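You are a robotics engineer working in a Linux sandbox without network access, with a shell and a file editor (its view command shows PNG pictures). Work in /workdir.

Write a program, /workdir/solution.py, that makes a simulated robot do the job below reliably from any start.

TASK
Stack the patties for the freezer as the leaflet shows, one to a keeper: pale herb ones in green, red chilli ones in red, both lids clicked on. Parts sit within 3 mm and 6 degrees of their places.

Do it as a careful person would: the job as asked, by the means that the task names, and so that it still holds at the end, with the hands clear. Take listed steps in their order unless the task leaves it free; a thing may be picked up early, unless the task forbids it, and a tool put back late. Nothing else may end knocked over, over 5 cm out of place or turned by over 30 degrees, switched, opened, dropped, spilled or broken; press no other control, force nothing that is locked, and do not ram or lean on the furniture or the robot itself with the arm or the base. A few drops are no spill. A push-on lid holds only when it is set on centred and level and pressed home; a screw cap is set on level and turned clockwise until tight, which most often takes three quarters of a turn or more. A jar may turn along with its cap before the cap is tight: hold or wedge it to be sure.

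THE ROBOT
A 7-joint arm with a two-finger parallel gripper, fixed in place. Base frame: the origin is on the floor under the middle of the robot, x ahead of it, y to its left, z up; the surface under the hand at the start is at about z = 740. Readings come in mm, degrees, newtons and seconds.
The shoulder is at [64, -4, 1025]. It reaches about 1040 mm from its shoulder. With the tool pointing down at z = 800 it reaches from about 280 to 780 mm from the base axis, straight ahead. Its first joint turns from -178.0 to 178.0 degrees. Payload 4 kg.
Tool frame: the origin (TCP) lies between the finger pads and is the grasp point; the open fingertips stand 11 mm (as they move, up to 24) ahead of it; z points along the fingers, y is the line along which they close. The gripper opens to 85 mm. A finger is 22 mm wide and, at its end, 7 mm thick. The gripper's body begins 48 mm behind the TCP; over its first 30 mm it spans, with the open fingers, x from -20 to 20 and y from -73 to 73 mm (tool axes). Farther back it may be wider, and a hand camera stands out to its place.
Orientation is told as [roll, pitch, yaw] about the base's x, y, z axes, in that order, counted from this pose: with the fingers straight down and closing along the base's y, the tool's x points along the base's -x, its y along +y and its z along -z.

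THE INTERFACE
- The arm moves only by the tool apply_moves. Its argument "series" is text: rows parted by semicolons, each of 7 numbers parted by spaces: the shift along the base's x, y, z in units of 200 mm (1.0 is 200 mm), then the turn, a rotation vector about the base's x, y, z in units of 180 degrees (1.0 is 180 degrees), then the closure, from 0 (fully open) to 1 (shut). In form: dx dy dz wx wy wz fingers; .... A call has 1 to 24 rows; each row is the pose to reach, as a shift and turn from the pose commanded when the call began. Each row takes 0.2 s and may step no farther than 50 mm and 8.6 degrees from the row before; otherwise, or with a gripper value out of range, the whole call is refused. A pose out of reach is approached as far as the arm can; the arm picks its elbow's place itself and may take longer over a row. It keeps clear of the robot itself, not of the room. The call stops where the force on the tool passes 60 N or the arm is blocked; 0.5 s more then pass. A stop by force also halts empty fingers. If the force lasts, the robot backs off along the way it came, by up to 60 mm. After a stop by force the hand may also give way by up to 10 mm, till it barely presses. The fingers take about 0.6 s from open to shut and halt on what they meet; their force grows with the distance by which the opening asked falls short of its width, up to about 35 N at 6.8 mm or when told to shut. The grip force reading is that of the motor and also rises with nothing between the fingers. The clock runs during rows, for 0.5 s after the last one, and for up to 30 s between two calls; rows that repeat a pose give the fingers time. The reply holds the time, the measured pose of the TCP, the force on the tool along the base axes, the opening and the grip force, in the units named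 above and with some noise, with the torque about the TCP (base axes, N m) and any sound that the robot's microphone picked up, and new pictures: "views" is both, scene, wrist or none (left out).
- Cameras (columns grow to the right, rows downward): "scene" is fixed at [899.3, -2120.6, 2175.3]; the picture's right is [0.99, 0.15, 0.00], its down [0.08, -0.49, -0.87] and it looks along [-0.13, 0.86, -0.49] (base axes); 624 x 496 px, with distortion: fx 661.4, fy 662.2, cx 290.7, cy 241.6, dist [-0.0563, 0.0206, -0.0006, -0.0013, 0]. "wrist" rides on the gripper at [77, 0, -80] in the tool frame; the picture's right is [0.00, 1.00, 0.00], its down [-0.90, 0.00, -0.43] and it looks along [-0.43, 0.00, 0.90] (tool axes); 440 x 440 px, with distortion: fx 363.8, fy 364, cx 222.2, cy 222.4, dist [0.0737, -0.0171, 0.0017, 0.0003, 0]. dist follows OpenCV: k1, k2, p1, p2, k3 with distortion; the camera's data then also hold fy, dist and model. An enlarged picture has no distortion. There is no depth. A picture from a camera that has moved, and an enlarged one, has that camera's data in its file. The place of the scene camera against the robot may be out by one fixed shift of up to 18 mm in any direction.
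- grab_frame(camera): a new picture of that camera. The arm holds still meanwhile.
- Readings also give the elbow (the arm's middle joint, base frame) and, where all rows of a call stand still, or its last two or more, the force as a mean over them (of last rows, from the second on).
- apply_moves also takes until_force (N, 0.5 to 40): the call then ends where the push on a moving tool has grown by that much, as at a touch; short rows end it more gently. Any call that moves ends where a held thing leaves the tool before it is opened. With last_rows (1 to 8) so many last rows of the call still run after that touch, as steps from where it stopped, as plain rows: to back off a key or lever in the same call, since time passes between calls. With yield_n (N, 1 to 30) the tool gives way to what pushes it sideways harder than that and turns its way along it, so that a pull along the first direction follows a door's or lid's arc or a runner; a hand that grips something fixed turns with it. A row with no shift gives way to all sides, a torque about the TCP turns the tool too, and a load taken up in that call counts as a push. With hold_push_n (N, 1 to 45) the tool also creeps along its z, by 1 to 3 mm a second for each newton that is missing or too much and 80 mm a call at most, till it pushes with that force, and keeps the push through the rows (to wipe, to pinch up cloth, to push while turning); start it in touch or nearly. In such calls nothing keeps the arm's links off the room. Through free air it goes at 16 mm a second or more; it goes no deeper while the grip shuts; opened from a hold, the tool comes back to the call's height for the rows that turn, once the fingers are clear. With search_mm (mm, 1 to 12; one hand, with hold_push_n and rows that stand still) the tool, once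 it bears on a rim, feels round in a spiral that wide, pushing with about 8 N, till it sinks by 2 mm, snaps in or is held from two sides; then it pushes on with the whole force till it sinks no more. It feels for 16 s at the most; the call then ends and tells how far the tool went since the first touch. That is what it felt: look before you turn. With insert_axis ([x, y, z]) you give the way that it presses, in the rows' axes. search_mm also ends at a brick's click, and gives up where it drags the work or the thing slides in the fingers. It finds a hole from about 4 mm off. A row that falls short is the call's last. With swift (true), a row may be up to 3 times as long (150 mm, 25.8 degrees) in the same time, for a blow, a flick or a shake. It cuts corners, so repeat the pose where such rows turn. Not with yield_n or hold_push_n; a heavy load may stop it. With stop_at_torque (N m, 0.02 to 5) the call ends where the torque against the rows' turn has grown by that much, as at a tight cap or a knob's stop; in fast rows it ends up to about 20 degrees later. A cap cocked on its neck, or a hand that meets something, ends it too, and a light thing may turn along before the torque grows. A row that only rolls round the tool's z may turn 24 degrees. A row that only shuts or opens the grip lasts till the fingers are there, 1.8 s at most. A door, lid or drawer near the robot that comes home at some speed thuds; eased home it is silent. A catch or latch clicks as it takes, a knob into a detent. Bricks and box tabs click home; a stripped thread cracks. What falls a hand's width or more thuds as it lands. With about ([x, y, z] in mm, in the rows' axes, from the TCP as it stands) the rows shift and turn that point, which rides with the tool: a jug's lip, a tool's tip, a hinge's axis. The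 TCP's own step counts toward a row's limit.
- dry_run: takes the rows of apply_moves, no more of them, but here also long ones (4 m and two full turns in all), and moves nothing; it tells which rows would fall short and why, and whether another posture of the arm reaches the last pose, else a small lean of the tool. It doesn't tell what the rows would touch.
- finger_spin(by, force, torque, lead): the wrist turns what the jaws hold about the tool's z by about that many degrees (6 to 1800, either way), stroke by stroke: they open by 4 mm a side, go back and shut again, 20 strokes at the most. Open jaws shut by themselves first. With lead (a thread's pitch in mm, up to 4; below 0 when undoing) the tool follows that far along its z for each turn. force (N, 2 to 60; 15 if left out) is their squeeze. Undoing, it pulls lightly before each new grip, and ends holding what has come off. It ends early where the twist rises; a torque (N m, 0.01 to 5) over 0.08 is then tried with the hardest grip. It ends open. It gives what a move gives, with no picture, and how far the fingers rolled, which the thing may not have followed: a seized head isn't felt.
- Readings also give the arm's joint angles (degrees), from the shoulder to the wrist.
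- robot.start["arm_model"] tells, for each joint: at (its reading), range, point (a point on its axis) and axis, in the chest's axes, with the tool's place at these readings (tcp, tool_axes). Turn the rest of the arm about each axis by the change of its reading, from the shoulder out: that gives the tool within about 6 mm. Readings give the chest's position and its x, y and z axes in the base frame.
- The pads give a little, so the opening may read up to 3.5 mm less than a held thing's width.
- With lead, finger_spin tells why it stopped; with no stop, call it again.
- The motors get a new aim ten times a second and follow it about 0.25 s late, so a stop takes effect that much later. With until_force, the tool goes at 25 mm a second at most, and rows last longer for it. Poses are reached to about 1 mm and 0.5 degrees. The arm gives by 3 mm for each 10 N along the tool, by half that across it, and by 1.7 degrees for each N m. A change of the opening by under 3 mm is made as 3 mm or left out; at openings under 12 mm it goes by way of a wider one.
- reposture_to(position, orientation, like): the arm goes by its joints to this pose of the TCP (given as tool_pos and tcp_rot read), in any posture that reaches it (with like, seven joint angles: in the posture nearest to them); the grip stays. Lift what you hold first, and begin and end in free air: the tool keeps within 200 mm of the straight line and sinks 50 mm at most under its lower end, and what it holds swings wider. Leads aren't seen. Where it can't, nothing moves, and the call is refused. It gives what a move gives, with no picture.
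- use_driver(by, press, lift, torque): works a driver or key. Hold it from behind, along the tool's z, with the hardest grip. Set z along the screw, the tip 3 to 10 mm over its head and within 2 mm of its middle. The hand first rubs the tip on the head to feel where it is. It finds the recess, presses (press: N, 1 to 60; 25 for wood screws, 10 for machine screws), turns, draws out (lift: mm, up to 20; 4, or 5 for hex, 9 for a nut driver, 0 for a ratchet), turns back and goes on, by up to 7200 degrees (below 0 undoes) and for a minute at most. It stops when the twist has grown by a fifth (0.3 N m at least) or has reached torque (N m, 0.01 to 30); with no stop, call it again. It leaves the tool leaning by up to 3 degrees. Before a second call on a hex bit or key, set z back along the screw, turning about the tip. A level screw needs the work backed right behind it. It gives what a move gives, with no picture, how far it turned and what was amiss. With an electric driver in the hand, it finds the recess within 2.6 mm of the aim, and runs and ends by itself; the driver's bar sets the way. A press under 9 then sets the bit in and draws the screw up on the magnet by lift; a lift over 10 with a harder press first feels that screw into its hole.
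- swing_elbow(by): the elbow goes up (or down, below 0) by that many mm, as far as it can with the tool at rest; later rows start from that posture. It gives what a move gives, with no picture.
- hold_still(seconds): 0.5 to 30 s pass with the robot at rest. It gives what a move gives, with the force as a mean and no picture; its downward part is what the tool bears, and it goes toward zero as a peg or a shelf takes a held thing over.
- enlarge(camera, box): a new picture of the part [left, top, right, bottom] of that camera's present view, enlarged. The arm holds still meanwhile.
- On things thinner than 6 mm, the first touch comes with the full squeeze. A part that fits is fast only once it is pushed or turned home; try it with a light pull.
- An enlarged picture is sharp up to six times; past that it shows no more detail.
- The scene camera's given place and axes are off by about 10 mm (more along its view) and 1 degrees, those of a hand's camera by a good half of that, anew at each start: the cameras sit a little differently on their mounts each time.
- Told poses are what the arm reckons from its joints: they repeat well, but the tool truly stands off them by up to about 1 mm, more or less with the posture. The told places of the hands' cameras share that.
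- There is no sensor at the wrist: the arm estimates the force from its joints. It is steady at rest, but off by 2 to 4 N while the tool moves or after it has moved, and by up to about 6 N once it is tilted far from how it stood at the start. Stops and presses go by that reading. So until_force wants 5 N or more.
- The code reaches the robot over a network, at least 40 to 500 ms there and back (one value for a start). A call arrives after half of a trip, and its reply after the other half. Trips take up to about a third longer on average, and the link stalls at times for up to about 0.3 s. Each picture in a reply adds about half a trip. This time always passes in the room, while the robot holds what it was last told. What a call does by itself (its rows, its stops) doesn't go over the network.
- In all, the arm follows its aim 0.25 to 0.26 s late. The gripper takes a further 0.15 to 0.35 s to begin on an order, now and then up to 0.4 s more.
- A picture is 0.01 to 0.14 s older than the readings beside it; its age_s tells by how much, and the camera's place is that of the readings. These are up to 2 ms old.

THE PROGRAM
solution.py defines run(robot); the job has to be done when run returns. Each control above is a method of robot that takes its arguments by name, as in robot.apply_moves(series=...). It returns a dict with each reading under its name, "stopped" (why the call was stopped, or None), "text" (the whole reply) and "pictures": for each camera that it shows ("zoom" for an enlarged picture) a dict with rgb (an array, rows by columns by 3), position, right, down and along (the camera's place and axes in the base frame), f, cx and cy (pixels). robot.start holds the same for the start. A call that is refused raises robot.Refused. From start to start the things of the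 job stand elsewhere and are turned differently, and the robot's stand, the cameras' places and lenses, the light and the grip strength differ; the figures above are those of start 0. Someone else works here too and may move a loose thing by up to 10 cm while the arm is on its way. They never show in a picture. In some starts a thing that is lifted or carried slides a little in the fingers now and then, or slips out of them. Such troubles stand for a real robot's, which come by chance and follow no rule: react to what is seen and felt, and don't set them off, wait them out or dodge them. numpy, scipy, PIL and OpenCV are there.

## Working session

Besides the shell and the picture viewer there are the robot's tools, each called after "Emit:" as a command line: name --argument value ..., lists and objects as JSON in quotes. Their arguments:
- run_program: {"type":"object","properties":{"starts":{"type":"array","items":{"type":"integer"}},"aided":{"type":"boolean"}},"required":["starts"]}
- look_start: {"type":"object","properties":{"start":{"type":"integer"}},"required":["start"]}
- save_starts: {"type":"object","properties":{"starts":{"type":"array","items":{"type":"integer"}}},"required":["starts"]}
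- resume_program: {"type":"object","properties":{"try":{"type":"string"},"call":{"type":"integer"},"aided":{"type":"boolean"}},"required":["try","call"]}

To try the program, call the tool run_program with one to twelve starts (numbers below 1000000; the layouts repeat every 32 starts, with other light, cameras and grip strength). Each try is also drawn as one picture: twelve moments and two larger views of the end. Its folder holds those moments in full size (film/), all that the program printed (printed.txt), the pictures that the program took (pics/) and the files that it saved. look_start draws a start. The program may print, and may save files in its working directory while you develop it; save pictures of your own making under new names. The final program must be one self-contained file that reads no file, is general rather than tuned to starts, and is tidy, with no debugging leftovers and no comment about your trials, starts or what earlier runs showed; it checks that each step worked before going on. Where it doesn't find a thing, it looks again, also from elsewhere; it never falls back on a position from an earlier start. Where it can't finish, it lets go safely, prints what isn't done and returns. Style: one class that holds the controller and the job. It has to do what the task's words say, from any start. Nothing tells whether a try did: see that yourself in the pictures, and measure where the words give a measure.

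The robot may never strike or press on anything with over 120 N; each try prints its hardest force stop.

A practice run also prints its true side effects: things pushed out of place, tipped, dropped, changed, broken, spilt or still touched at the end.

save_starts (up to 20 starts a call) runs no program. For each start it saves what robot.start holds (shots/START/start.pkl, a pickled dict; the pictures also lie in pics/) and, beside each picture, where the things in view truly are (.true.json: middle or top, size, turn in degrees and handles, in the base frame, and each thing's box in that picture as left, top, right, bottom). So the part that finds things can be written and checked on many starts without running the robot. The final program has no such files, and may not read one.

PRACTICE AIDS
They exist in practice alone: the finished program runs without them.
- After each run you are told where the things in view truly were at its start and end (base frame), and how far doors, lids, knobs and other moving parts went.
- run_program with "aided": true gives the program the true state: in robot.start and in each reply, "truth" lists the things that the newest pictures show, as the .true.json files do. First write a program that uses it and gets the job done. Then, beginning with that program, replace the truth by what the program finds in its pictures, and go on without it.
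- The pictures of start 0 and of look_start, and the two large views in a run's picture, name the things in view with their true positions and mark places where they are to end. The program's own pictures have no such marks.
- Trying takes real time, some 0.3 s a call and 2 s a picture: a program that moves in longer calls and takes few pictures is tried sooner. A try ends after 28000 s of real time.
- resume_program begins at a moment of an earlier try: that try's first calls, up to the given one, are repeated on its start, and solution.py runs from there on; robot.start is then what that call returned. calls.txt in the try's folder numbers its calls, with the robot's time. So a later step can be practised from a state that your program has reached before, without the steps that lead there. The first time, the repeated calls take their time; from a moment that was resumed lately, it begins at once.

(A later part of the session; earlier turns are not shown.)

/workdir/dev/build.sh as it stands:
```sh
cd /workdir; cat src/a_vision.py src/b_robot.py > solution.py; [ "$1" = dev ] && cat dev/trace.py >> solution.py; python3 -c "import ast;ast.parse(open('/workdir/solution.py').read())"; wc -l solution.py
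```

```bash
cd /workdir && sed -n 421,900p src/b_robot.py
```

```text
                           for margin in (0, 2, 4, 7, 11))
                axis = axes.inv().apply(thing.axis)
                righted, left = best_lean(axis)
                if slant(thing.axis) > OVERTURNED:
                    cost = 3 * left + abs(lean) / 3 + abs(righted) / 3
                else:
                    cost = 3 * left + max(righted, -2 * righted) + abs(turn * lean) / 25
                    cost += 0 if self.deliverable(thing.colour, axis) else 80
                if room:
                    options.append((cost + (90, 50, 25, 8, 0)[room - 1] + abs(turn) / 12, turn, lean))
        if not options:
            raise RuntimeError("the fingers cannot get at it")
        return min(options)[1:]

    def hover(self, thing, height):
        """Bring the open fingers to this height over where they will take the thing; gives the grasp and a picture."""
        grasp, self.opening = self.plan_grasp(thing), grip_for(thing).opening
        position, axes = grasp_pose(thing, *grasp)
        return grasp, self.travel(position + height * UP, axes, look=True)

    def descend_on(self, thing, overview):
        """Lower the open fingers round a thing; tells whether it was there and nothing was in their way."""
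        grasp, view = self.hover(thing, 50)
        free = fit([view, overview], thing.kind, thing.colour, thing.top, thing.axis, ANY_POSE)
        askew = abs(middle(free) - middle(thing))[2] > 3 or slant(free.axis) > (10 if thing.kind == "patty" else 4)
        if thing.views == 1 and (askew or not convincing(free)) or not self.still_there(view, thing):
            return False
        position, axes = grasp_pose(thing, *grasp)
        height = 45 if slant(thing.axis) > 8 else grip_for(thing).depth + 8
        if self.still_there(self.go(position + height * UP, axes, look=True), thing):
            position, axes = grasp_pose(thing, *grasp)
            self.go(np.array([*position[:2], self.position[2]]), axes)
            for force in (7, 11):  # in some postures the arm's own friction reads as a light touch
                if not self.feel_down(self.position[2] - position[2], force=force):
                    return True
        self.rise(50)
        return False

    def approach(self, kind, colour):
        """Bring the open fingers round such a thing; it may be moved meanwhile, so keep looking."""
        place, doubted = self.stacks[colour], []
        for _ in range(8):
            self.search(kind, colour)
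            thing = min(self.loose(kind, colour), key=lambda thing: apart(thing.top, place) - 10 * slant(thing.axis))
            self.opening, self.mishap, place = 85.0, thing.top, thing.top
            overview = self.look_at(place, 240)
            self.observe(deepcopy(overview))
            thing = min(self.loose(kind, colour), key=lambda thing: apart(thing.top, place), default=None)
            if thing and apart(thing.top, place) < 60:
                if self.descend_on(thing, overview):
                    self.mishap = None
                    return thing
                self.forget(thing)
                if any(apart(thing.top, other) < 20 for other in doubted):
                    self.examine(thing.top, kind, colour)
                doubted.append(thing.top)
        raise RuntimeError("it could not be approached")

    def grip_softly(self):
        """Close on a patty just enough to hold it: any further, and the jaws squeeze with a force that dents."""
        squeeze = GRIPS["patty"].squeeze
        for attempt in range(30):
            self.set_fingers(squeeze)
            force = self.reply["finger_force"]
            self.reply = self.robot.hold_still(seconds=0.5)
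            force = (force + self.reply["finger_force"]) / 2
            if max(0.75 - 0.05 * attempt, 0.5) < force < 8:
                return
            if force < 0.3 and attempt > 7:
                squeeze -= 0.25
            self.set_fingers(GRIPS["patty"].opening)
        raise RuntimeError("the fingers get no hold on it")

    def pick(self, kind, colour):
        """Take such a thing and lift it; tells whether it is held so that it can be stacked."""
        thing = self.approach(kind, colour)
        grip, self.snapped = grip_for(thing), False
        if kind == "patty":
            self.grip_softly()
        else:
            self.set_fingers(grip.squeeze)
            if abs(self.reply["grip_width"] - grip.width) > 2.5:
                raise RuntimeError("the fingers closed to the wrong width")
        freedom = (5, 5, 0, 0, 0, 0) if slant(thing.axis) < 1 else (4, 4, 2, 8, 8, 8)
        gripped = fit([self.look()], kind, colour, thing.top, thing.axis, freedom)
        if gripped.match < 0.55:
            raise RuntimeError("it is not between the fingers")
        self.forget(thing)
        top, axis = self.axes.inv().apply([gripped.top - self.position, gripped.axis])
        self.held = Record(kind=kind, colour=colour, grip=grip, top=top, axis=unit(axis * [1, 0, 1]))
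        self.check_held(self.rise(25, look=True))
        return slant(thing.axis) <= OVERTURNED and self.deliverable(colour, self.held.axis)

    def check_held(self, view):
        """Measure how the thing sits in the fingers now; tells whether it has slid."""
        held = self.held
        if self.reply["grip_width"] < held.grip.width - 4:
            self.held = None
            raise RuntimeError("it has gone from the fingers")
        top, axis = self.position + self.axes.apply(held.top), self.axes.apply(held.axis)
        still, slid = (fit([view], held.kind, held.colour, top, axis, freedom, self.axes.as_matrix())
                       for freedom in ((0.8, 0.5, 1.2, 0, 1, 0), (8, 0.5, 8, 0, 4 if held.kind == "patty" else 14, 0)))
        if max(still.match, slid.match) < 0.55:
            raise RuntimeError("it is no longer held properly")
        if slid.score < (1.7 if held.kind == "patty" else 1.35) * still.score:
            return False
        held.top, held.axis = self.axes.inv().apply([slid.top - self.position, slid.axis])
        return True

    # ------------------------------------------------------------ setting down

    def carry_pose(self, place, turn):
        """The tool's pose that holds the load level with the middle of its underside at place."""
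        axes = attitude(bearing(place) + turn)
        axes = upright(axes.apply(self.held.axis)).inv() * axes
        return place + SHAPES[self.held.kind].height * UP - axes.apply(self.held.top), axes

    def viewpoint(self, rim, turn):
        """Where the load has to be for the camera to see the rim past it."""
        return rim + 22 * UP - 62 * direction(bearing(rim) + turn)

    def plan_delivery(self, rim):
        options = []
        for turn in TURNS:
            seated, waiting = self.carry_pose(rim, turn), self.carry_pose(self.viewpoint(rim, turn), turn)
            if reachable(*seated) and reachable(*waiting) and reachable(seated[0] + 40 * UP, seated[1]):
                lift = max(0, 10 - self.clearance(*waiting, 8))
                room = self.clearance(seated[0] + 22 * UP, seated[1], 12, self.held.grip.opening, loaded=False)
                over = any(0 < apart(other, rim) and apart(other, self.viewpoint(rim, turn)) < 75 for other in self.stacks.values())
                options.append((lift + 10 * max(0, 20 - room) + 15 * over + abs(turn) / 10, turn, lift))
        if not options:
            raise RuntimeError("the stack is out of reach")
        return min(options)[1:]

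    def sight_rim(self, view, colour, reach):
        """Measure the uppermost rim of a stack anew; tells how far it has moved, or None if it is not there."""
        rim, kind = self.stacks[colour], "rim" if self.done[colour] else "ring"
        for place in [rim] + candidates(view, kind, colour, rim[2], rim, reach):
            found = fit([view], kind, colour, place)
            if found.seen > 0.45 and found.match > 0.63 and tint_share(view, kind, colour, found.top) > 0.6:
                self.stacks[colour] = np.array([*found.top[:2], rim[2]])
                return apart(found.top, rim)
        return None

    def find_stacks(self):
        """Look for both stacks from farther off, in case the holder has been moved."""
        for colour in COLOURS:
            if self.done[colour] < len(STEPS):
                self.sight_rim(self.look_at(self.stacks[colour], 300), colour, 130)

    def line_up(self):
        """Bring the load to just above its stack; gives the hand's turn there."""
        colour = self.held.colour
        for _ in range(5):
            turn, lift = self.plan_delivery(self.stacks[colour])
            view = self.travel(*self.carry_pose(self.viewpoint(self.stacks[colour], turn) + lift * UP, turn), look=True)
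            self.check_held(view)
            moved = self.sight_rim(view, colour, 50)
            if moved is None:
                self.find_stacks()
            elif moved < 4:
                over = self.stacks[colour]
                self.check_held(self.follow([self.carry_pose(over + (22 + lift) * UP, turn),
                                             self.carry_pose(over + 10 * UP, turn)], look=True))
                return turn
        raise RuntimeError("the stack's rim was not found")

    def underside(self):
        held = self.held
        return self.position + self.axes.apply(held.top - held.axis * SHAPES[held.kind].height)

    def seat(self):
        """Lower a keeper or lid until it has gone into the rim below."""
        for attempt, nudge in enumerate(((0, 0, 0), (0, 0, 0), (1.2, 0, 0), (-0.6, 1, 0), (-0.6, -1, 0))):
            turn = self.line_up()
            rim = self.stacks[self.held.colour]
            for _ in range(2):
                self.go(*self.carry_pose(rim + nudge + 3 * UP, turn))
            self.feel_down(NESTING + 9, stride=1.0, force=10 if attempt else 6)
            self.check_held(self.look())
            if self.underside()[2] < rim[2] - 2:
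                return
            self.rise(20)
        raise RuntimeError("it does not go into the rim")

    def click(self):
        """Press the lid harder and harder until it is heard to snap home; tells whether it did."""
        start, depth = self.position[2], 0.0
        while not self.snapped and depth < 40 and self.reply["contact_force"][2] < 50:
            self.send([(-UP * row, np.zeros(3)) for row in (1.5, 3.0)])
            depth += 3
        self.send([(UP * (depth - (start - self.position[2])), np.zeros(3))])
        return self.snapped

    def lower_patty(self):
        """Dip the patty into its keeper until the fingers, which do not fit inside, are just over the rim."""
        for _ in range(3):
            turn = self.line_up()
            rim = self.stacks[self.held.colour]
            position, axes = self.carry_pose(rim + 3 * UP, turn)
            for _ in range(2):
                self.go(position, axes)
            lowest = min((position + axes.apply(finger))[:, 2].min() for finger in finger_points(GRIPS["patty"].width))
            self.feel_down(lowest - rim[2] - 1.5, stride=1.5, force=6)
            if not self.check_held(self.look()):
                return
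            self.rise(20)

    def release(self):
        opening, self.held = self.held.grip.opening, None
        self.set_fingers(opening)

    def stand_on_table(self):
        """Set the load down on a free spot within easy reach, as nearly upright as the hand can turn it."""
        held, shape = self.held, SHAPES[self.held.kind]
        lean, options = best_lean(held.axis)[0], []
        hull = np.concatenate([cylinder(held.top - start * held.axis, held.axis, radius, end - start)
                               for radius, start, end in shape.blocks])
        for spot in self.spots:
            room = sum(self.skyline(spot, margin) == TABLE for margin in (45, 60, 80))
            for turn in TURNS[::2] if room else ():
                axes = attitude(bearing(spot) + turn, lean)
                position = spot - axes.apply(middle(held)) * [1, 1, 0] - axes.apply(hull)[:, 2].min() * UP
                if (reachable(position, axes) and reachable(position + 80 * UP, axes)
                        and self.clearance(position, axes, 20, held.grip.opening, loaded=False) > 1):
                    cost = apart(spot, self.position) / 3 + 2 * max(abs(apart(spot, SHOULDER) - 560), 100) + abs(turn)
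                    options.append((cost - 150 * room, len(options), position, axes))
        if not options:
            raise RuntimeError("there is no free spot on the table")
        position, axes = min(options)[2:]
        self.travel(position + 25 * UP, axes)
        self.go(position + 6 * UP, axes)
        self.feel_down(5.5 if held.kind == "patty" else 12, stride=1.5, force=6)
        self.mishap = self.position
        self.release()
        self.unwind(bearing(self.position))

    def clear_hand(self):
        """Leave the hand empty and free."""
        self.mishap = self.position
        if self.held:
            try:
                self.stand_on_table()
                return
            except (RuntimeError, self.robot.Refused):
                if self.held:
                    self.feel_down(min(self.clearance(self.position, self.axes, 0) - 1, 90))
        self.held = None
        self.set_fingers(min(self.reply["grip_width"] + 14, 85))
        self.unwind(bearing(self.position))

    def centre_patty(self, colour):
        """Close the fingers just over the rim from three sides, so that a patty caught on it drops in."""
        rim = self.stacks[colour]
        lean = next((lean for lean in range(0, 43, 6) if reachable(rim + 60 * UP, attitude(bearing(rim), lean))), 42)
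        for turn in (0, 60, -60):
            axes = attitude(bearing(rim) + turn, lean)
            tips = axes.apply(np.concatenate(finger_points(53)))
            position = rim - axes.apply([0, 0, fingertip(53)]) * [1, 1, 0] + (2 - tips[:, 2].min()) * UP
            if reachable(position, axes) and self.clearance(position, axes, 3, 85) > 1:
                self.opening = 85.0
                self.travel(position + 35 * UP, axes)
                if not self.feel_down(35, force=5):
                    self.set_fingers(54)
                    self.set_fingers(85)
                self.rise(35)

    # ------------------------------------------------------------ the job

    def in_place(self, view, kind, colour):
        """Whether the picture shows such a thing sitting properly on top of its stack."""
        rim = self.stacks[colour]
        if kind == "patty":
            edge = fit([view], "rim", colour, rim)
            patty = fit([view], kind, colour, edge.top - PATTY_DEPTH * UP)
            return (convincing(edge) and apart(patty.top, edge.top) < 4 and tint_share(view, "rim", colour, edge.top) > 0.85
                    and tint_share(view, kind, colour, patty.top) > 0.4)
        top = rim + (SHAPES[kind].height - NESTING) * UP
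        found, askew = (fit([view], kind, colour, top, UP, freedom) for freedom in ((2.5, 2.5, 1.5, 0, 0, 0), (4, 4, 6, 8, 8, 0)))
        if not convincing(found) or askew.score > 1.2 * found.score:
            return False
        if kind == "keeper":
            self.stacks[colour] = np.array([*found.top[:2], top[2]])
        return kind == "keeper" or self.snapped

    def arrived(self, kind, colour):
        """After trouble, look at the stack from above: the thing may have ended up in its place."""
        view = self.look_at(self.stacks[colour], 200)
        if self.in_place(view, kind, colour):
            return True
        if kind == "patty" and tint_share(view, kind, colour, self.stacks[colour] + 15 * UP) > 0.4:
            self.centre_patty(colour)
            return self.in_place(self.look_at(self.stacks[colour], 200), kind, colour)
        return False

    def stack(self, kind, colour):
        """Take such a thing and set it on its stack."""
        for _ in range(5):
            if self.pick(kind, colour):
                break
            self.stand_on_table()
        else:
            raise RuntimeError("no grip on it suits the stack")
        if kind == "patty":
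            self.lower_patty()
        else:
            self.seat()
        if kind == "lid" and not self.click():
            raise RuntimeError("it did not click")
        self.release()
        if not self.in_place(self.rise(65, look=True), kind, colour):
            raise RuntimeError("it does not sit properly")

    def add(self, kind, colour):
        """Put one more thing on a stack, trying again where it fails."""
        for attempt in range(10):
            try:
                if attempt:
                    self.clear_hand()
                if not (attempt and self.arrived(kind, colour)):
                    self.stack(kind, colour)
                return
            except (RuntimeError, self.robot.Refused) as trouble:
                print(f"{name(kind, colour)}: {trouble}")
        raise RuntimeError(f"gave up on the {name(kind, colour)}")

    def work(self):
        try:
            self.survey()
            for kind in STEPS:
                for colour in COLOURS:
                    self.add(kind, colour)
                    self.done[colour] += 1
            print("Both stacks are filled and closed.")
        except (RuntimeError, LookupError, self.robot.Refused) as trouble:
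            missing = [name(kind, colour) for colour in COLOURS for kind in STEPS[self.done[colour]:]]
            print(f"Stopped: {trouble}. Not stacked: {', '.join(missing)}.")
        with suppress(RuntimeError, self.robot.Refused):
            self.clear_hand()


def run(robot):
    PattyStacker(robot).work()
```

```bash
cd /workdir && sh dev/build.sh dev && cat dev/trace.py && cat dev/sum.sh && ls runs | tail -5
```

```text
1283 solution.py


# ---- development recorder
import pickle, time as _time
_real_run = run
def _slim(r):
    r=dict(r)
    if r.get('pictures'): r['pictures']={c:{k:v for k,v in p.items() if k!='rgb'} for c,p in r['pictures'].items()}
    return r
class _Rec:
    def __init__(s, robot):
        s.r=robot; s.start=robot.start; s.Refused=robot.Refused; s.log=[('start',{},_slim(robot.start))]; s.notes=[]
    def __getattr__(s, k):
        def f(**kw):
            r=getattr(s.r,k)(**kw); s.log.append((k,kw,_slim(r)))
            if k=='reposture_to': _note('UNWIND',s.log[-2][2]['tool_pos'],[round(j) for j in s.log[-2][2]['joint angles']],[round(j) for j in r['joint angles']],r['elbow'])
            if r.get('stopped') and 'until_force' not in kw or 'heard' in r.get('text',''): _note('EVENT',r.get('stopped'),[l for l in r['text'].split('\n') if 'heard' in l],r['tool_pos'],r['contact_force'])
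            return r
        return f
_REC=None
def _note(*a):
    _REC.notes.append('%4d t%5.0f '%(len(_REC.log)-1,_REC.log[-1][2].get('time',0))+' '.join(str(x) for x in a))
def _fmt(x):
    if isinstance(x,np.ndarray): return str(np.round(x,1).tolist())
    if isinstance(x,float): return '%.2f'%x
    if isinstance(x,Record):
        if hasattr(x,'kind'): return '<%s %s %s tilt%.0f%s>'%(x.colour,x.kind,_fmt(x.top),slant(x.axis),' m%.2f s%.2f'%(x.match,x.seen) if hasattr(x,'match') else '')
        return '<>'
    if isinstance(x,(tuple,list)): return '('+','.join(_fmt(y) for y in x)+')'
    return str(x)
def _wrap(n,extra=None):
    g=getattr(PattyStacker,n,None)
    if g is None: return
    def f(self,*a,**k):
        try: r=g(self,*a,**k)
        except Exception as e: _note(n,'RAISED',repr(e)[:150]); raise
        _note(n,_fmt(a),'->',_fmt(r),extra(self) if extra else ''); return r
    setattr(PattyStacker,n,f)
def _truth(self):
    h=self.held; t=[t for t in self.reply.get('truth') or [] if t['name']==name(h.kind,h.colour)]
    if not t: return ''
    c=self.position+self.axes.apply(h.top-h.axis*SHAPES[h.kind].height/2); t=min(t,key=lambda t:np.linalg.norm(c-t['centre']))
    return 'err '+_fmt(c-t['centre'])+' tilt %.0f/%d'%(slant(self.axes.apply(h.axis)),t['tilt'])
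for _n in ('plan_grasp','plan_delivery','sight_rim','in_place','click','find_stacks','stand_on_table','clear_hand','centre_patty','arrived','pick'): _wrap(_n)
def _near(self,t):
    T=[x for x in self.reply.get('truth') or [] if x['name']==name(t.kind,t.colour)]
    if not T: return ''
    x=min(T,key=lambda x:np.linalg.norm(middle(t)-x['centre'])); return 'err %s tilt %.0f/%s'%(_fmt(middle(t)-x['centre']),slant(t.axis),x.get('tilt'))
_ap=PattyStacker.approach
def _ap2(self,*a):
    t=_ap(self,*a); _note('approach',_fmt(t),_near(self,t)); return t
PattyStacker.approach=_ap2
_st=PattyStacker.still_there
def _st2(self,v,t):
    r=_st(self,v,t)
    if not r: _note('not there',_fmt(t))
    return r
PattyStacker.still_there=_st2
_se=PattyStacker.search
def _se2(self,*a):
    n=len(_REC.log); _se(self,*a)
    if len(_REC.log)>n: _note('search',a,'calls',len(_REC.log)-n,' '.join(_fmt(t) for t in self.loose(*a)))
PattyStacker.search=_se2
_ex=PattyStacker.examine
def _ex2(self,*a):
    o=list(self.things); _ex(self,*a); _note('examine',_fmt(a),' '.join(_fmt(t)+_near(self,t) for t in self.things if not any(t is x for x in o)))
PattyStacker.examine=_ex2
import builtins as _b
def print(*a): _b.print(*a); _note('PRINT',*a)
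_wrap('check_held',lambda s:'w%.1f f%.1f '%(s.reply['grip_width'],s.reply['finger_force'])+_truth(s))
_wrap('seat',lambda s:'depth %.1f'%(s.underside()[2]-s.stacks[s.held.colour][2]))
_wrap('grip_softly',lambda s:'asked %.2f f%.1f'%(s.opening,s.reply['finger_force']))
_wrap('calibrate',lambda s:_fmt(s.mount)+_fmt(list(s.stacks.values())))
_wrap('survey',lambda s:' '.join(_fmt(t) for t in s.plates+s.things)+' leaflet %s %.0f %.0f'%(_fmt(s.leaflet.foot),s.leaflet.facing,s.leaflet.score)+_fmt(s.gains))
_wrap('add',lambda s:'elbow %s joints %s'%(s.reply['elbow'],[round(j) for j in s.reply['joint angles']]))
_ch=PattyStacker.check_held
def _ch2(self,*a,**k):
    h=self.held; _REC.log[-1][2]['held']=dict(kind=h.kind,colour=h.colour,top=h.top.copy(),axis=h.axis.copy(),mount=self.mount,gains=self.gains,stacks=dict(self.stacks))
    return _ch(self,*a,**k)
PattyStacker.check_held=_ch2
def run(robot):
    global _REC
    _REC=_Rec(robot)
    try: _real_run(_REC)
    finally:
        open('notes.txt','w').write('\n'.join(_REC.notes)+'\n')
        pickle.dump(_REC.log,open('trace.pkl','wb'))
cd /workdir/runs; for d in $1_start*; do echo "== $d $(tail -1 $d/printed.txt)"; grep -h "not there\|search\|examine\|EVENT\|RAISED\|PRINT\|check_held (<>) -> True\|find_stacks\|stand_on\|centre_patty\|-> None$" $d/notes.txt | grep -v "heard: snap\|Both stacks" | cut -c1-${2:-200} | head -${3:-30}; done
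031_start38
031_start42
032_start36
032_start38
032_start42
```

Emit:
run_program --starts '[74,77,67,65,69,79,66,64]' --aided true

```text
start 74: the program ran to its end; ended at 595 s after 259 calls; force stops 0; side effects: none; picture: runs/033_start74/film.png
truly, at the start (base frame, mm): keeper holder middle [469.0, -176.0, 749.0], turned -88.0 degrees; green keeper middle [385.0, -12.0, 758.0], turned 84.0 degrees; herb patty middle [371.0, 251.0, 749.0], turned 3.0 degrees; green keeper middle [328.0, 78.0, 758.0], turned -57.0 degrees; herb patty middle [610.0, 139.0, 756.0], turned -52.0 degrees; green keeper middle [294.0, -21.0, 758.0], turned 0.0 degrees; herb patty middle [592.0, -19.0, 749.0], turned -72.0 degrees; red keeper middle [331.0, -297.0, 758.0], turned 16.0 degrees; chilli patty middle [615.0, -125.0, 749.0], turned -93.0 degrees; red keeper middle [365.0, -398.0, 758.0], turned 73.0 degrees; chilli patty middle [468.0, -578.0, 749.0], turned 21.0 degrees; red keeper middle [365.0, -511.0, 758.0], turned -37.0 degrees; chilli patty middle [485.0, -417.0, 754.0], turned -63.0 degrees; green lid middle [333.0, -99.0, 752.0], turned 86.0 degrees; red lid middle [320.0, -186.0, 752.0], turned -64.0 degrees; patty plate middle [522.0, -398.0, 747.0], turned 88.0 degrees
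truly, at the end (base frame, mm): keeper holder middle [469.0, -176.0, 749.0], turned -88.0 degrees; green keeper middle [475.0, -122.0, 770.0], turned 69.0 degrees; green keeper middle [477.0, -121.0, 830.0], turned -92.0 degrees; green keeper middle [476.0, -121.0, 800.0], turned -13.0 degrees; red keeper middle [478.0, -232.0, 770.0], turned 35.0 degrees; red keeper middle [479.0, -233.0, 800.0], turned 96.0 degrees; red keeper middle [478.0, -233.0, 830.0], turned -7.0 degrees; green lid middle [477.0, -121.0, 854.0], turned 106.0 degrees; red lid middle [478.0, -233.0, 854.0], turned -57.0 degrees; patty plate middle [522.0, -398.0, 747.0], turned 88.0 degrees
Both stacks are filled and closed.

start 77: the program ran to its end; ended at 578 s after 276 calls; force stops 0; side effects: none; picture: runs/033_start77/film.png
truly, at the start (base frame, mm): keeper holder middle [461.0, 60.0, 749.0], turned -94.0 degrees; green keeper middle [573.0, 102.0, 758.0], turned 79.0 degrees; herb patty middle [608.0, 467.0, 749.0], turned -165.0 degrees; green keeper middle [371.0, 322.0, 758.0], turned -59.0 degrees; herb patty middle [531.0, 292.0, 754.0], turned 39.0 degrees; green keeper middle [407.0, 472.0, 758.0], turned -81.0 degrees; herb patty middle [487.0, 504.0, 749.0], turned -77.0 degrees; red keeper middle [325.0, -106.0, 758.0], turned 69.0 degrees; red keeper middle [621.0, 2.0, 758.0], turned 20.0 degrees; chilli patty middle [490.0, -227.0, 754.0], turned -132.0 degrees; red keeper middle [363.0, -225.0, 758.0], turned -163.0 degrees; chilli patty middle [687.0, -292.0, 749.0], turned -147.0 degrees; green lid middle [382.0, 230.0, 752.0], turned 169.0 degrees; red lid middle [337.0, 42.0, 752.0], turned -129.0 degrees; patty plate middle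 [550.0, 301.0, 747.0], turned 90.0 degrees
truly, at the end (base frame, mm): keeper holder middle [461.0, 60.0, 749.0], turned -94.0 degrees; green keeper middle [473.0, 115.0, 770.0], turned 88.0 degrees; green keeper middle [474.0, 115.0, 800.0], turned -87.0 degrees; green keeper middle [475.0, 115.0, 830.0], turned -118.0 degrees; red keeper middle [466.0, 5.0, 800.0], turned 90.0 degrees; red keeper middle [465.0, 5.0, 770.0], turned 20.0 degrees; red keeper middle [466.0, 5.0, 830.0], turned -125.0 degrees; green lid middle [475.0, 115.0, 854.0], turned 149.0 degrees; red lid middle [466.0, 5.0, 854.0], turned -153.0 degrees; patty plate middle [518.0, -205.0, 747.0], turned 90.0 degrees
Both stacks are filled and closed.

start 67: the program ran to its end; ended at 688 s after 304 calls; force stops 0; side effects: none; picture: runs/033_start67/film.png
truly, at the start (base frame, mm): keeper holder middle [493.0, -50.0, 749.0], turned -90.0 degrees; green keeper middle [375.0, 11.0, 758.0], turned 151.0 degrees; herb patty middle [342.0, 155.0, 749.0], turned 176.0 degrees; green keeper middle [602.0, 39.0, 758.0], turned 3.0 degrees; herb patty middle [568.0, 379.0, 749.0], turned 85.0 degrees; green keeper middle [342.0, 313.0, 758.0], turned 151.0 degrees; herb patty middle [656.0, 237.0, 749.0], turned -156.0 degrees; red keeper middle [358.0, -189.0, 758.0], turned -126.0 degrees; red keeper middle [329.0, -291.0, 758.0], turned 94.0 degrees; chilli patty middle [597.0, -46.0, 749.0], turned -16.0 degrees; red keeper middle [382.0, -376.0, 758.0], turned 101.0 degrees; chilli patty middle [396.0, -489.0, 749.0], turned -162.0 degrees; green lid middle [328.0, -81.0, 752.0], turned 98.0 degrees; red lid middle [613.0, -165.0, 752.0], turned 172.0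 degrees; patty plate middle [530.0, 210.0, 747.0], turned 90.0 degrees; leaflet middle [798.0, -63.0, 873.0], turned -84.0 degrees
truly, at the end (base frame, mm): keeper holder middle [493.0, -50.0, 749.0], turned -90.0 degrees; green keeper middle [501.0, 6.0, 800.0], turned 150.0 degrees; green keeper middle [501.0, 5.0, 770.0], turned -16.0 degrees; green keeper middle [502.0, 6.0, 830.0], turned 103.0 degrees; red keeper middle [501.0, -105.0, 770.0], turned -107.0 degrees; red keeper middle [502.0, -105.0, 800.0], turned 127.0 degrees; red keeper middle [502.0, -104.0, 830.0], turned 137.0 degrees; green lid middle [502.0, 6.0, 854.0], turned 115.0 degrees; red lid middle [502.0, -104.0, 854.0], turned 175.0 degrees; patty plate middle [530.0, -310.0, 747.0], turned 90.0 degrees
Both stacks are filled and closed.

start 65: the program ran to its end; ended at 492 s after 262 calls; force stops 0; side effects: none; picture: runs/033_start65/film.png
truly, at the start (base frame, mm): keeper holder middle [529.0, 294.0, 749.0], turned -37.0 degrees; green keeper middle [308.0, 323.0, 758.0], turned -121.0 degrees; herb patty middle [282.0, 418.0, 749.0], turned 49.0 degrees; green keeper middle [571.0, 446.0, 758.0], turned 35.0 degrees; herb patty middle [442.0, 518.0, 754.0], turned -156.0 degrees; green keeper middle [154.0, 545.0, 758.0], turned -178.0 degrees; herb patty middle [380.0, 407.0, 749.0], turned 163.0 degrees; red keeper middle [590.0, 63.0, 758.0], turned -16.0 degrees; chilli patty middle [928.0, 235.0, 749.0], turned -72.0 degrees; red keeper middle [642.0, 373.0, 758.0], turned -136.0 degrees; chilli patty middle [786.0, 119.0, 754.0], turned -130.0 degrees; red keeper middle [749.0, -89.0, 758.0], turned 110.0 degrees; chilli patty middle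 [746.0, 189.0, 754.0], turned -95.0 degrees; green lid middle [385.0, 213.0, 752.0], turned 136.0 degrees; red lid middle [483.0, 169.0, 752.0], turned 27.0 degrees; patty plate middle [400.0, 543.0, 747.0], turned 134.0 degrees
truly, at the end (base frame, mm): keeper holder middle [529.0, 294.0, 749.0], turned -37.0 degrees; green keeper middle [490.0, 333.0, 800.0], turned -136.0 degrees; green keeper middle [490.0, 332.0, 770.0], turned 32.0 degrees; green keeper middle [490.0, 333.0, 830.0], turned 138.0 degrees; green lid middle [490.0, 333.0, 854.0], turned 140.0 degrees
Both stacks are filled and closed.

start 69: the program ran to its end; ended at 580 s after 316 calls; force stops 0; side effects: none; picture: runs/033_start69/film.png
truly, at the start (base frame, mm): keeper holder middle [624.0, 305.0, 749.0], turned 135.0 degrees; green keeper middle [443.0, 341.0, 758.0], turned -142.0 degrees; herb patty middle [498.0, 525.0, 754.0], turned 131.0 degrees; green keeper middle [380.0, 277.0, 758.0], turned 53.0 degrees; herb patty middle [415.0, 634.0, 749.0], turned 29.0 degrees; green keeper middle [344.0, 374.0, 758.0], turned 114.0 degrees; herb patty middle [284.0, 561.0, 749.0], turned -143.0 degrees; red keeper middle [617.0, 78.0, 758.0], turned 159.0 degrees; chilli patty middle [797.0, 281.0, 749.0], turned 130.0 degrees; red keeper middle [909.0, -82.0, 758.0], turned -118.0 degrees; chilli patty middle [955.0, 26.0, 749.0], turned 58.0 degrees; red keeper middle [779.0, -43.0, 758.0], turned 143.0 degrees; chilli patty middle [710.0, 7.0, 749.0], turned 133.0 degrees; green lid middle [469.0, 216.0, 752.0], turned 112.0 degrees; red lid middle [567.0, 153.0, 752.0], turned -131.0 degrees; patty plate middle [508.0, 502.0, 747.0], turned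 137.0 degrees
truly, at the end (base frame, mm): keeper holder middle [624.0, 305.0, 749.0], turned 135.0 degrees; red keeper middle [580.0, 340.0, 770.0], turned -178.0 degrees; red keeper middle [580.0, 341.0, 830.0], turned -79.0 degrees; red keeper middle [580.0, 340.0, 800.0], turned 179.0 degrees; red lid middle [580.0, 341.0, 854.0], turned -115.0 degrees
Both stacks are filled and closed.

start 79: the program ran to its end; ended at 613 s after 276 calls; force stops 0; side effects: none; picture: runs/033_start79/film.png
truly, at the start (base frame, mm): keeper holder middle [597.0, 439.0, 749.0], turned 41.0 degrees; green keeper middle [438.0, 368.0, 758.0], turned 135.0 degrees; herb patty middle [431.0, 534.0, 754.0], turned 135.0 degrees; green keeper middle [328.0, 415.0, 758.0], turned 107.0 degrees; herb patty middle [292.0, 619.0, 749.0], turned -164.0 degrees; green keeper middle [235.0, 532.0, 758.0], turned 71.0 degrees; herb patty middle [381.0, 480.0, 749.0], turned 39.0 degrees; red keeper middle [640.0, 141.0, 758.0], turned 137.0 degrees; chilli patty middle [896.0, 155.0, 754.0], turned -64.0 degrees; red keeper middle [661.0, 36.0, 758.0], turned 68.0 degrees; chilli patty middle [680.0, 328.0, 749.0], turned -97.0 degrees; red keeper middle [748.0, -18.0, 758.0], turned -158.0 degrees; chilli patty middle [550.0, 160.0, 749.0], turned 51.0 degrees; green lid middle [497.0, 296.0, 752.0], turned -47.0 degrees; red lid middle [605.0, 236.0, 752.0], turned 101.0 degrees; patty plate middle [474.0, 559.0, 747.0], turned 135.0 degrees
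truly, at the end (base frame, mm): keeper holder middle [597.0, 439.0, 749.0], turned 41.0 degrees; green keeper middle [551.0, 409.0, 770.0], turned 131.0 degrees; green keeper middle [552.0, 409.0, 800.0], turned 90.0 degrees; green keeper middle [552.0, 408.0, 830.0], turned 35.0 degrees; red keeper middle [635.0, 481.0, 770.0], turned 163.0 degrees; red keeper middle [635.0, 482.0, 800.0], turned 70.0 degrees; red keeper middle [635.0, 481.0, 830.0], turned -117.0 degrees; green lid middle [552.0, 408.0, 854.0], turned -24.0 degrees; red lid middle [635.0, 481.0, 854.0], turned 84.0 degrees
Both stacks are filled and closed.

start 66: the program ran to its end; ended at 511 s after 268 calls; force stops 0; side effects: none; picture: runs/033_start66/film.png
truly, at the start (base frame, mm): keeper holder middle [470.0, 351.0, 749.0], turned -48.0 degrees; green keeper middle [233.0, 305.0, 758.0], turned 111.0 degrees; herb patty middle [122.0, 504.0, 749.0], turned -54.0 degrees; green keeper middle [205.0, 407.0, 758.0], turned 127.0 degrees; herb patty middle [339.0, 499.0, 754.0], turned -155.0 degrees; green keeper middle [128.0, 348.0, 758.0], turned -135.0 degrees; herb patty middle [410.0, 691.0, 749.0], turned 87.0 degrees; red keeper middle [425.0, 111.0, 758.0], turned -89.0 degrees; chilli patty middle [504.0, 164.0, 749.0], turned 46.0 degrees; red keeper middle [539.0, 19.0, 758.0], turned -9.0 degrees; chilli patty middle [798.0, 210.0, 749.0], turned 112.0 degrees; red keeper middle [634.0, -74.0, 758.0], turned -176.0 degrees; chilli patty middle [745.0, -13.0, 749.0], turned 161.0 degrees; green lid middle [393.0, 239.0, 752.0], turned -124.0 degrees; red lid middle [289.0, 184.0, 752.0], turned 154.0 degrees; patty plate middle [297.0, 523.0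, 747.0], turned 135.0 degrees
truly, at the end (base frame, mm): keeper holder middle [470.0, 351.0, 749.0], turned -48.0 degrees; green keeper middle [439.0, 397.0, 770.0], turned 96.0 degrees; green keeper middle [440.0, 397.0, 800.0], turned 103.0 degrees; green keeper middle [441.0, 398.0, 830.0], turned -168.0 degrees; red keeper middle [513.0, 315.0, 770.0], turned -71.0 degrees; red keeper middle [514.0, 315.0, 800.0], turned 24.0 degrees; red keeper middle [513.0, 315.0, 830.0], turned -134.0 degrees; green lid middle [441.0, 398.0, 854.0], turned -79.0 degrees; red lid middle [513.0, 315.0, 854.0], turned 157.0 degrees
Both stacks are filled and closed.

start 64: the program ran to its end; ended at 583 s after 317 calls; force stops 0; side effects: none; picture: runs/033_start64/film.png
truly, at the start (base frame, mm): keeper holder middle [601.0, 324.0, 749.0], turned -133.0 degrees; green keeper middle [338.0, 328.0, 758.0], turned 135.0 degrees; herb patty middle [473.0, 662.0, 749.0], turned 123.0 degrees; herb patty middle [264.0, 604.0, 749.0], turned -171.0 degrees; green keeper middle [197.0, 451.0, 758.0], turned -16.0 degrees; herb patty middle [428.0, 351.0, 749.0], turned 115.0 degrees; red keeper middle [553.0, 59.0, 758.0], turned 141.0 degrees; chilli patty middle [902.0, 182.0, 749.0], turned 114.0 degrees; red keeper middle [621.0, -38.0, 758.0], turned 14.0 degrees; chilli patty middle [814.0, -72.0, 749.0], turned -174.0 degrees; red keeper middle [708.0, -108.0, 758.0], turned -156.0 degrees; chilli patty middle [618.0, 180.0, 749.0], turned 158.0 degrees; green lid middle [518.0, 160.0, 752.0], turned 45.0 degrees
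truly, at the end (base frame, mm): keeper holder middle [601.0, 324.0, 749.0], turned -133.0 degrees; green keeper middle [645.0, 359.0, 770.0], turned 83.0 degrees; green keeper middle [645.0, 360.0, 800.0], turned 5.0 degrees; green keeper middle [646.0, 361.0, 830.0], turned -91.0 degrees; red keeper middle [570.0, 279.0, 770.0], turned 162.0 degrees; red keeper middle [569.0, 280.0, 800.0], turned 45.0 degrees; red keeper middle [569.0, 280.0, 830.0], turned -121.0 degrees; green lid middle [646.0, 361.0, 854.0], turned 23.0 degrees; red lid middle [569.0, 280.0, 854.0], turned 150.0 degrees
chilli patty: it does not sit properly
Both stacks are filled and closed.
```

```bash
cd /workdir && sh dev/sum.sh 033 220 40; ls runs/033_start64; cat runs/033_start64/printed.txt
```

```text
== 033_start64 Both stacks are filled and closed.
 119 t  256 EVENT stopped in row 1: the held thing left the tool; the commanded pose is now the measured one [] [469.8, 658.2, 769.5] [2.2, 0.2, 0.4]
 187 t  350 PRINT chilli patty: it does not sit properly
== 033_start65 Both stacks are filled and closed.
== 033_start66 Both stacks are filled and closed.
 242 t  470 search ('lid', 'red') calls 1 <red lid [387.7, 197.5, 764.0] tilt0 m0.83 s1.00>
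== 033_start67 Both stacks are filled and closed.
== 033_start69 Both stacks are filled and closed.
  73 t  168 EVENT stopped in row 1: the held thing left the tool; the commanded pose is now the measured one [] [792.2, 278.3, 768.7] [0.0, -0.6, 0.0]
== 033_start74 Both stacks are filled and closed.
== 033_start77 Both stacks are filled and closed.
 135 t  304 not there <red patty [291.0, -315.1, 759.0] tilt0 m1.00 s1.00>
 137 t  309 search ('patty', 'red') calls 1 <red patty [688.0, -292.0, 759.0] tilt0 m1.00 s1.00> <red patty [310.6, -375.3, 759.0] tilt0 m1.00 s1.00>
== 033_start79 Both stacks are filled and closed.
calls.txt
film
film.png
notes.txt
pics
printed.txt
solution.py
trace.pkl
chilli patty: it does not sit properly
Both stacks are filled and closed.
```

View /workdir/runs/033_start64/film.png

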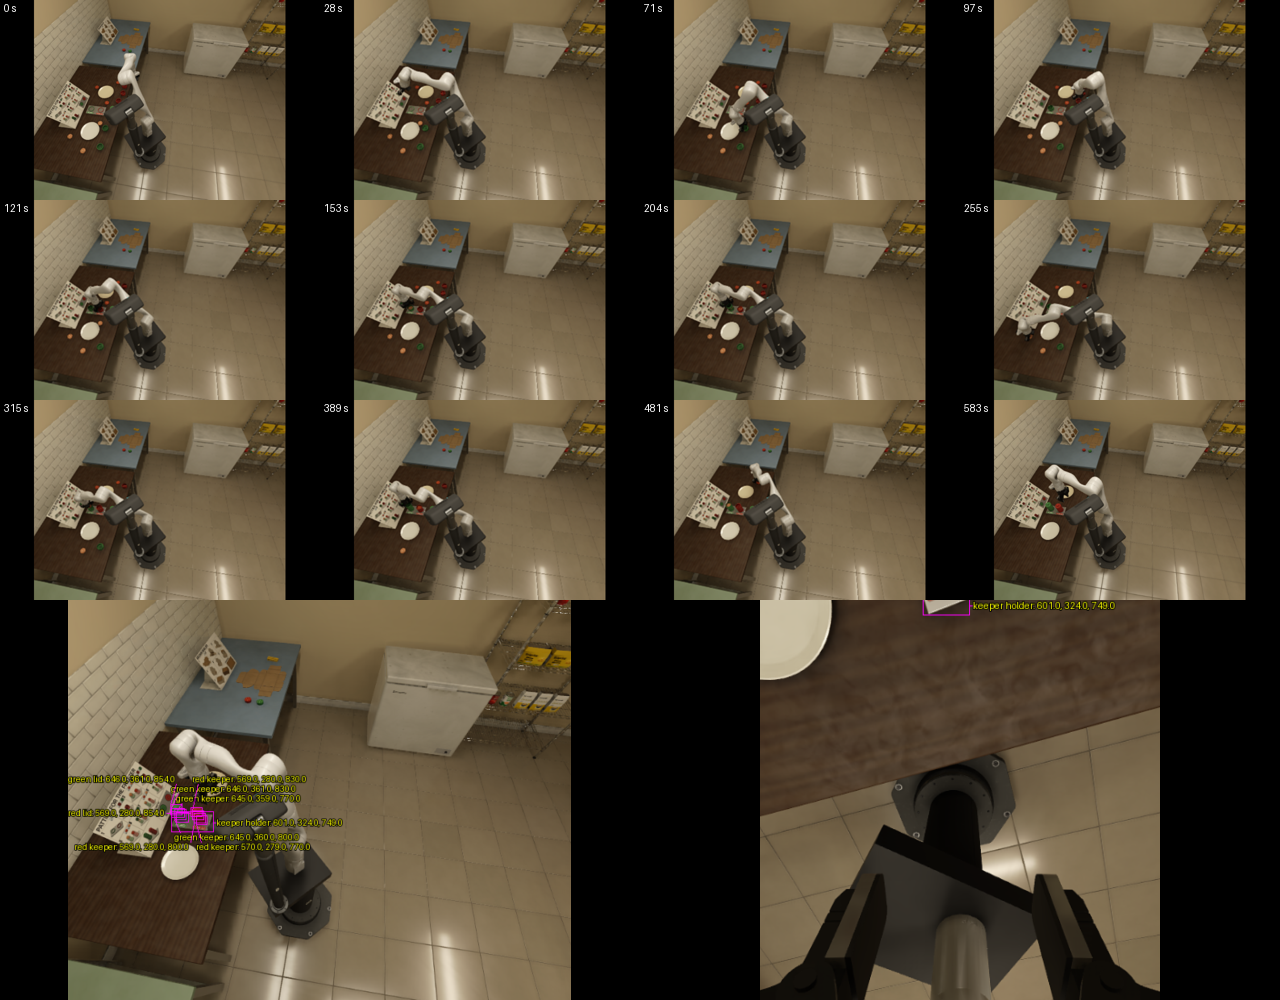

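```bash
cd /workdir && awk '$1>=168 && $1<=205' runs/033_start64/notes.txt | cut -c1-220; cat dev/mix.py; ls runs/033_start64/pics | sed -n 75,115p | tr '\n' ' '
```

```text
 169 t  318 in_place (<>,patty,green) -> True 
 169 t  318 add (patty,green) -> None elbow [303.0, 192.2, 1309.9] joints [39, 47, 6, 63, 8, 56, -42]
 170 t  323 plan_grasp (<red patty [901.4, 181.9, 759.0] tilt0 m1.00 s1.00>) -> (0,30) 
 174 t  329 approach <red patty [901.0, 181.8, 759.0] tilt0 m1.00 s1.00> err [-1.0, -0.2, 0.5] tilt 0/0
 176 t  332 grip_softly () -> None asked 49.40 f1.3
 178 t  334 check_held (<>) -> False w49.8 f0.9 err [-1.9, 0.0, 0.3] tilt 0/0
 178 t  334 pick (patty,red) -> True 
 178 t  334 plan_delivery ([569.5, 278.8, 818.0]) -> (0,0) 
 180 t  341 check_held (<>) -> False w49.8 f0.3 err [-1.5, -0.0, 0.5] tilt 0/0
 180 t  341 sight_rim (<>,red,50) -> 0.32 
 181 t  343 check_held (<>) -> False w49.8 f1.0 err [-1.1, -0.6, -0.0] tilt 0/0
 185 t  348 check_held (<>) -> False w49.8 f0.4 err [-1.0, -0.9, -0.6] tilt 0/1
 187 t  350 in_place (<>,patty,red) -> False 
 187 t  350 PRINT chilli patty: it does not sit properly
 190 t  356 UNWIND [563.0, 275.2, 1120.2] [20, 15, -11, 83, 5, 52, -4] [27, 12, -2, 80, 0, 88, 0] [138.0, 34.1, 1437.1]
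 190 t  356 clear_hand () -> None 
 191 t  359 in_place (<>,patty,red) -> True 
 191 t  359 arrived (patty,red) -> True 
 191 t  359 add (patty,red) -> None elbow [221.9, 84.0, 1404.0] joints [29, 26, 1, 103, -1, 32, 1]
 192 t  363 plan_grasp (<green keeper [196.4, 450.5, 776.0] tilt0 m1.00 s1.00>) -> (0,0) 
 196 t  371 approach <green keeper [196.3, 450.6, 776.0] tilt0 m1.00 s1.00> err [-0.7, -0.4, -0.0] tilt 0/0
 199 t  375 check_held (<>) -> False w60.0 f18.0 err [-0.1, -0.3, 0.2] tilt 0/0
 199 t  375 pick (keeper,green) -> True 
 199 t  375 plan_delivery ([644.0, 359.4, 818.0]) -> (-34,0) 
 201 t  382 check_held (<>) -> False w60.0 f18.2 err [0.2, 0.0, 0.6] tilt 0/0
 201 t  382 sight_rim (<>,green,50) -> 1.29 
 202 t  384 check_held (<>) -> False w60.0 f18.2 err [0.2, 0.2, -0.4] tilt 0/0
"""mix.py cols run:call ..."""
import sys; sys.path.insert(0,'/workdir/dev')
from load import *
ims=[];L={}
for a in sys.argv[2:]:
    run,c=a.split(':'); log=L.setdefault(run,None) or load(run); L[run]=log
    for i in c.split(','):
        i=int(i)
        while 'wrist' not in (log[i][2].get('pictures') or {}): i+=1
        im=cv2.imread(log[i][2]['pictures']['wrist']['file']); im=cv2.resize(im,(330,330),interpolation=cv2.INTER_AREA); cv2.putText(im,'%s:%d'%(run,i),(2,14),0,0.45,(0,255,255),1); ims.append(im)
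c=int(sys.argv[1])
while len(ims)%c: ims.append(np.zeros_like(ims[0]))
cv2.imwrite('/tmp/s.png',np.vstack([np.hstack(ims[i:i+c]) for i in range(0,len(ims),c)]))
077_wrist.json 077_wrist.png 081_wrist.json 081_wrist.png 084_wrist.json 084_wrist.png 085_wrist.json 085_wrist.png 086_wrist.json 086_wrist.png 088_wrist.json 088_wrist.png 093_wrist.json 093_wrist.png 094_wrist.json 094_wrist.png 095_wrist.json 095_wrist.png 097_wrist.json 097_wrist.png 101_wrist.json 101_wrist.png 103_wrist.json 103_wrist.png 105_wrist.json 105_wrist.png 106_wrist.json 106_wrist.png 107_wrist.json 107_wrist.png 112_wrist.json 112_wrist.png 113_wrist.json 113_wrist.png 114_wrist.json 114_wrist.png 115_wrist.json 115_wrist.png 120_wrist.json 120_wrist.png 122_wrist.json 
```

```bash
cd /workdir/dev && cat load.py && OMP_NUM_THREADS=1 python3 mix.py 4 033_start64:181,185,187,191 && python3 -c "
import cv2
im=cv2.imread('/tmp/s.png'); cv2.imwrite('/tmp/s.png',im)"
```

```text
import pickle, glob, sys, cv2, numpy as np
def load(run):
    """trace with pictures attached"""
    log=pickle.load(open('/workdir/runs/%s/trace.pkl'%run,'rb'))
    f=sorted(glob.glob('/workdir/runs/%s/pics/*_wrist.png'%run),key=lambda x:int(x.split('/')[-1].split('_')[0]))
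    rs=[r for _,_,r in log if 'wrist' in (r.get('pictures') or {})]
    if len(f)==len(rs)-1: f=[None]+f
    assert len(f)==len(rs),(len(f),len(rs))
    for r,x in zip(rs,f): r['pictures']['wrist']['file']=x
    return log
def pic(r):
    p=dict(r['pictures']['wrist']); p['rgb']=cv2.imread(p['file'])[...,::-1].copy(); return p
if __name__=='__main__':
    import subprocess
    log=load(sys.argv[1]); fs=[]
    for a in sys.argv[3:]:
        lo,hi=(a.split('-')*2)[:2] if '-' not in a else a.split('-')
        fs+=[(i,log[i][2]['pictures']['wrist']['file']) for i in range(int(lo),min(int(hi)+1,len(log))) if 'wrist' in (log[i][2].get('pictures') or {})]
    ims=[]
    for i,f in fs:
        im=cv2.imread(f); cv2.putText(im,str(i),(2,14),0,0.5,(0,255,255),1); ims.append(cv2.resize(im,(330,330),interpolation=cv2.INTER_AREA))
    c=int(sys.argv[2])
    while len(ims)%c: ims.append(np.zeros_like(ims[0]))
    cv2.imwrite('/tmp/s.png',np.vstack([np.hstack(ims[i:i+c]) for i in range(0,len(ims),c)]))
```

View /tmp/s.png

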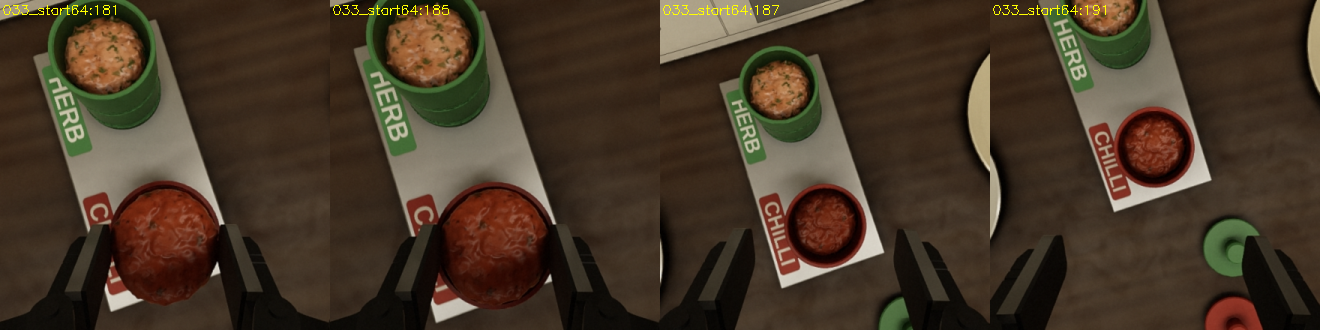

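```bash
cd /workdir/dev && cat data.py | head -60; cat t21.py | head -50
```

```text
"""all calibrated views of the 025 runs, with truth"""
import sys; sys.path.insert(0,'/workdir/dev')
from load import *
import re
def views(M,runs):
    for run in runs:
        log=load(run); h=next(r['held'] for _,_,r in log if 'held' in r)
        notes={}
        for l in open('/workdir/runs/%s/notes.txt'%run): notes.setdefault(int(l.split()[0]),[]).append(l[12:].strip())
        for i,(k,kw,r) in enumerate(log):
            if 'wrist' in (r.get('pictures') or {}) and i>0:
                def mk(r=r,h=h):
                    P=np.array(r['tool_pos']); A=M.Rotation.from_euler('xyz',r['tcp_rot'],degrees=True)*M.DOWNWARD
                    v=M.make_view(pic(r),h['mount'],h['gains'],[P+A.apply(f) for f in M.finger_points(r['grip_width'],1)]); v.P=P; v.A=A; return v
                yield run,i,r,notes.get(i,[]),mk
RUNS=['025_start%d'%s for s in (1,2,6,7,8,9,10,11)]
def module(files=('src/a_vision.py','src/b_robot.py')):
    import types; M=types.ModuleType('M'); exec(''.join(open('/workdir/'+f).read() for f in files),M.__dict__); return M
def view_at(M,run,i):
    for _,j,r,notes,mk in views(M,[run]):
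        if j==i: return mk(),r
def draw(M,v,things,name='/tmp/s.png',k=2):
    im=cv2.resize(v.raw[...,::-1].copy(),None,fx=k,fy=k,interpolation=cv2.INTER_CUBIC)
    for t in things:
        p,_=M.contour(t.kind,t.top,t.axis,v.origin)
        for q in M.project(v,p):
            if np.isfinite(q[0]): cv2.circle(im,(int((q[0]+.5)*k),int((q[1]+.5)*k)),1,(0,255,255),-1)
    if name: cv2.imwrite(name,im)
    return im
# find_rings on raw (unbalanced) pictures of all saved starts and surveys
from data import *
import warnings,json; warnings.simplefilter('ignore')
from multiprocessing import Pool
M=module(); globals().update({k:v for k,v in M.__dict__.items() if not k.startswith('__')})
def job(run):
    log=load(run); out=[]
    for i in range(4,12):
        r=log[i][2]
        if 'wrist' not in (r.get('pictures') or {}) or abs(r['tool_pos'][2]-1120)>3: continue
        P=np.array(r['tool_pos']); A=Rotation.from_euler('xyz',r['tcp_rot'],degrees=True)*DOWNWARD
        v=make_view(pic(r),np.zeros(6),np.ones(3),[P+A.apply(f) for f in finger_points(r['grip_width'],1)])
        h=[t for t in r['truth'] if t['name']=='keeper holder']
        g=find_rings(v,polar(apart(P,SHOULDER)+100,bearing(P),0),350,14)
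        vis=0
        if h:
            c=np.array(h[0]['centre']); d=direction(h[0]['yaw']); 
            vis=min(np.isfinite(sample(v,v.rgb[...,0],cylinder(c+s*55*d+6.5*direction(h[0]['yaw']+90)+9*UP,UP,31,0))).mean() for s in (-1,1))
        if g or vis>0.7: out.append((i,round(vis,2),round(apart((g[0].top+g[1].top)/2,c)) if g else None))
    print(run,[(a,float(b),c) for a,b,c in out],flush=True)
Pool(2).map(job,[d[14:] for a in sys.argv[1:] for d in glob.glob('/workdir/runs/%s_start*'%a)])
```

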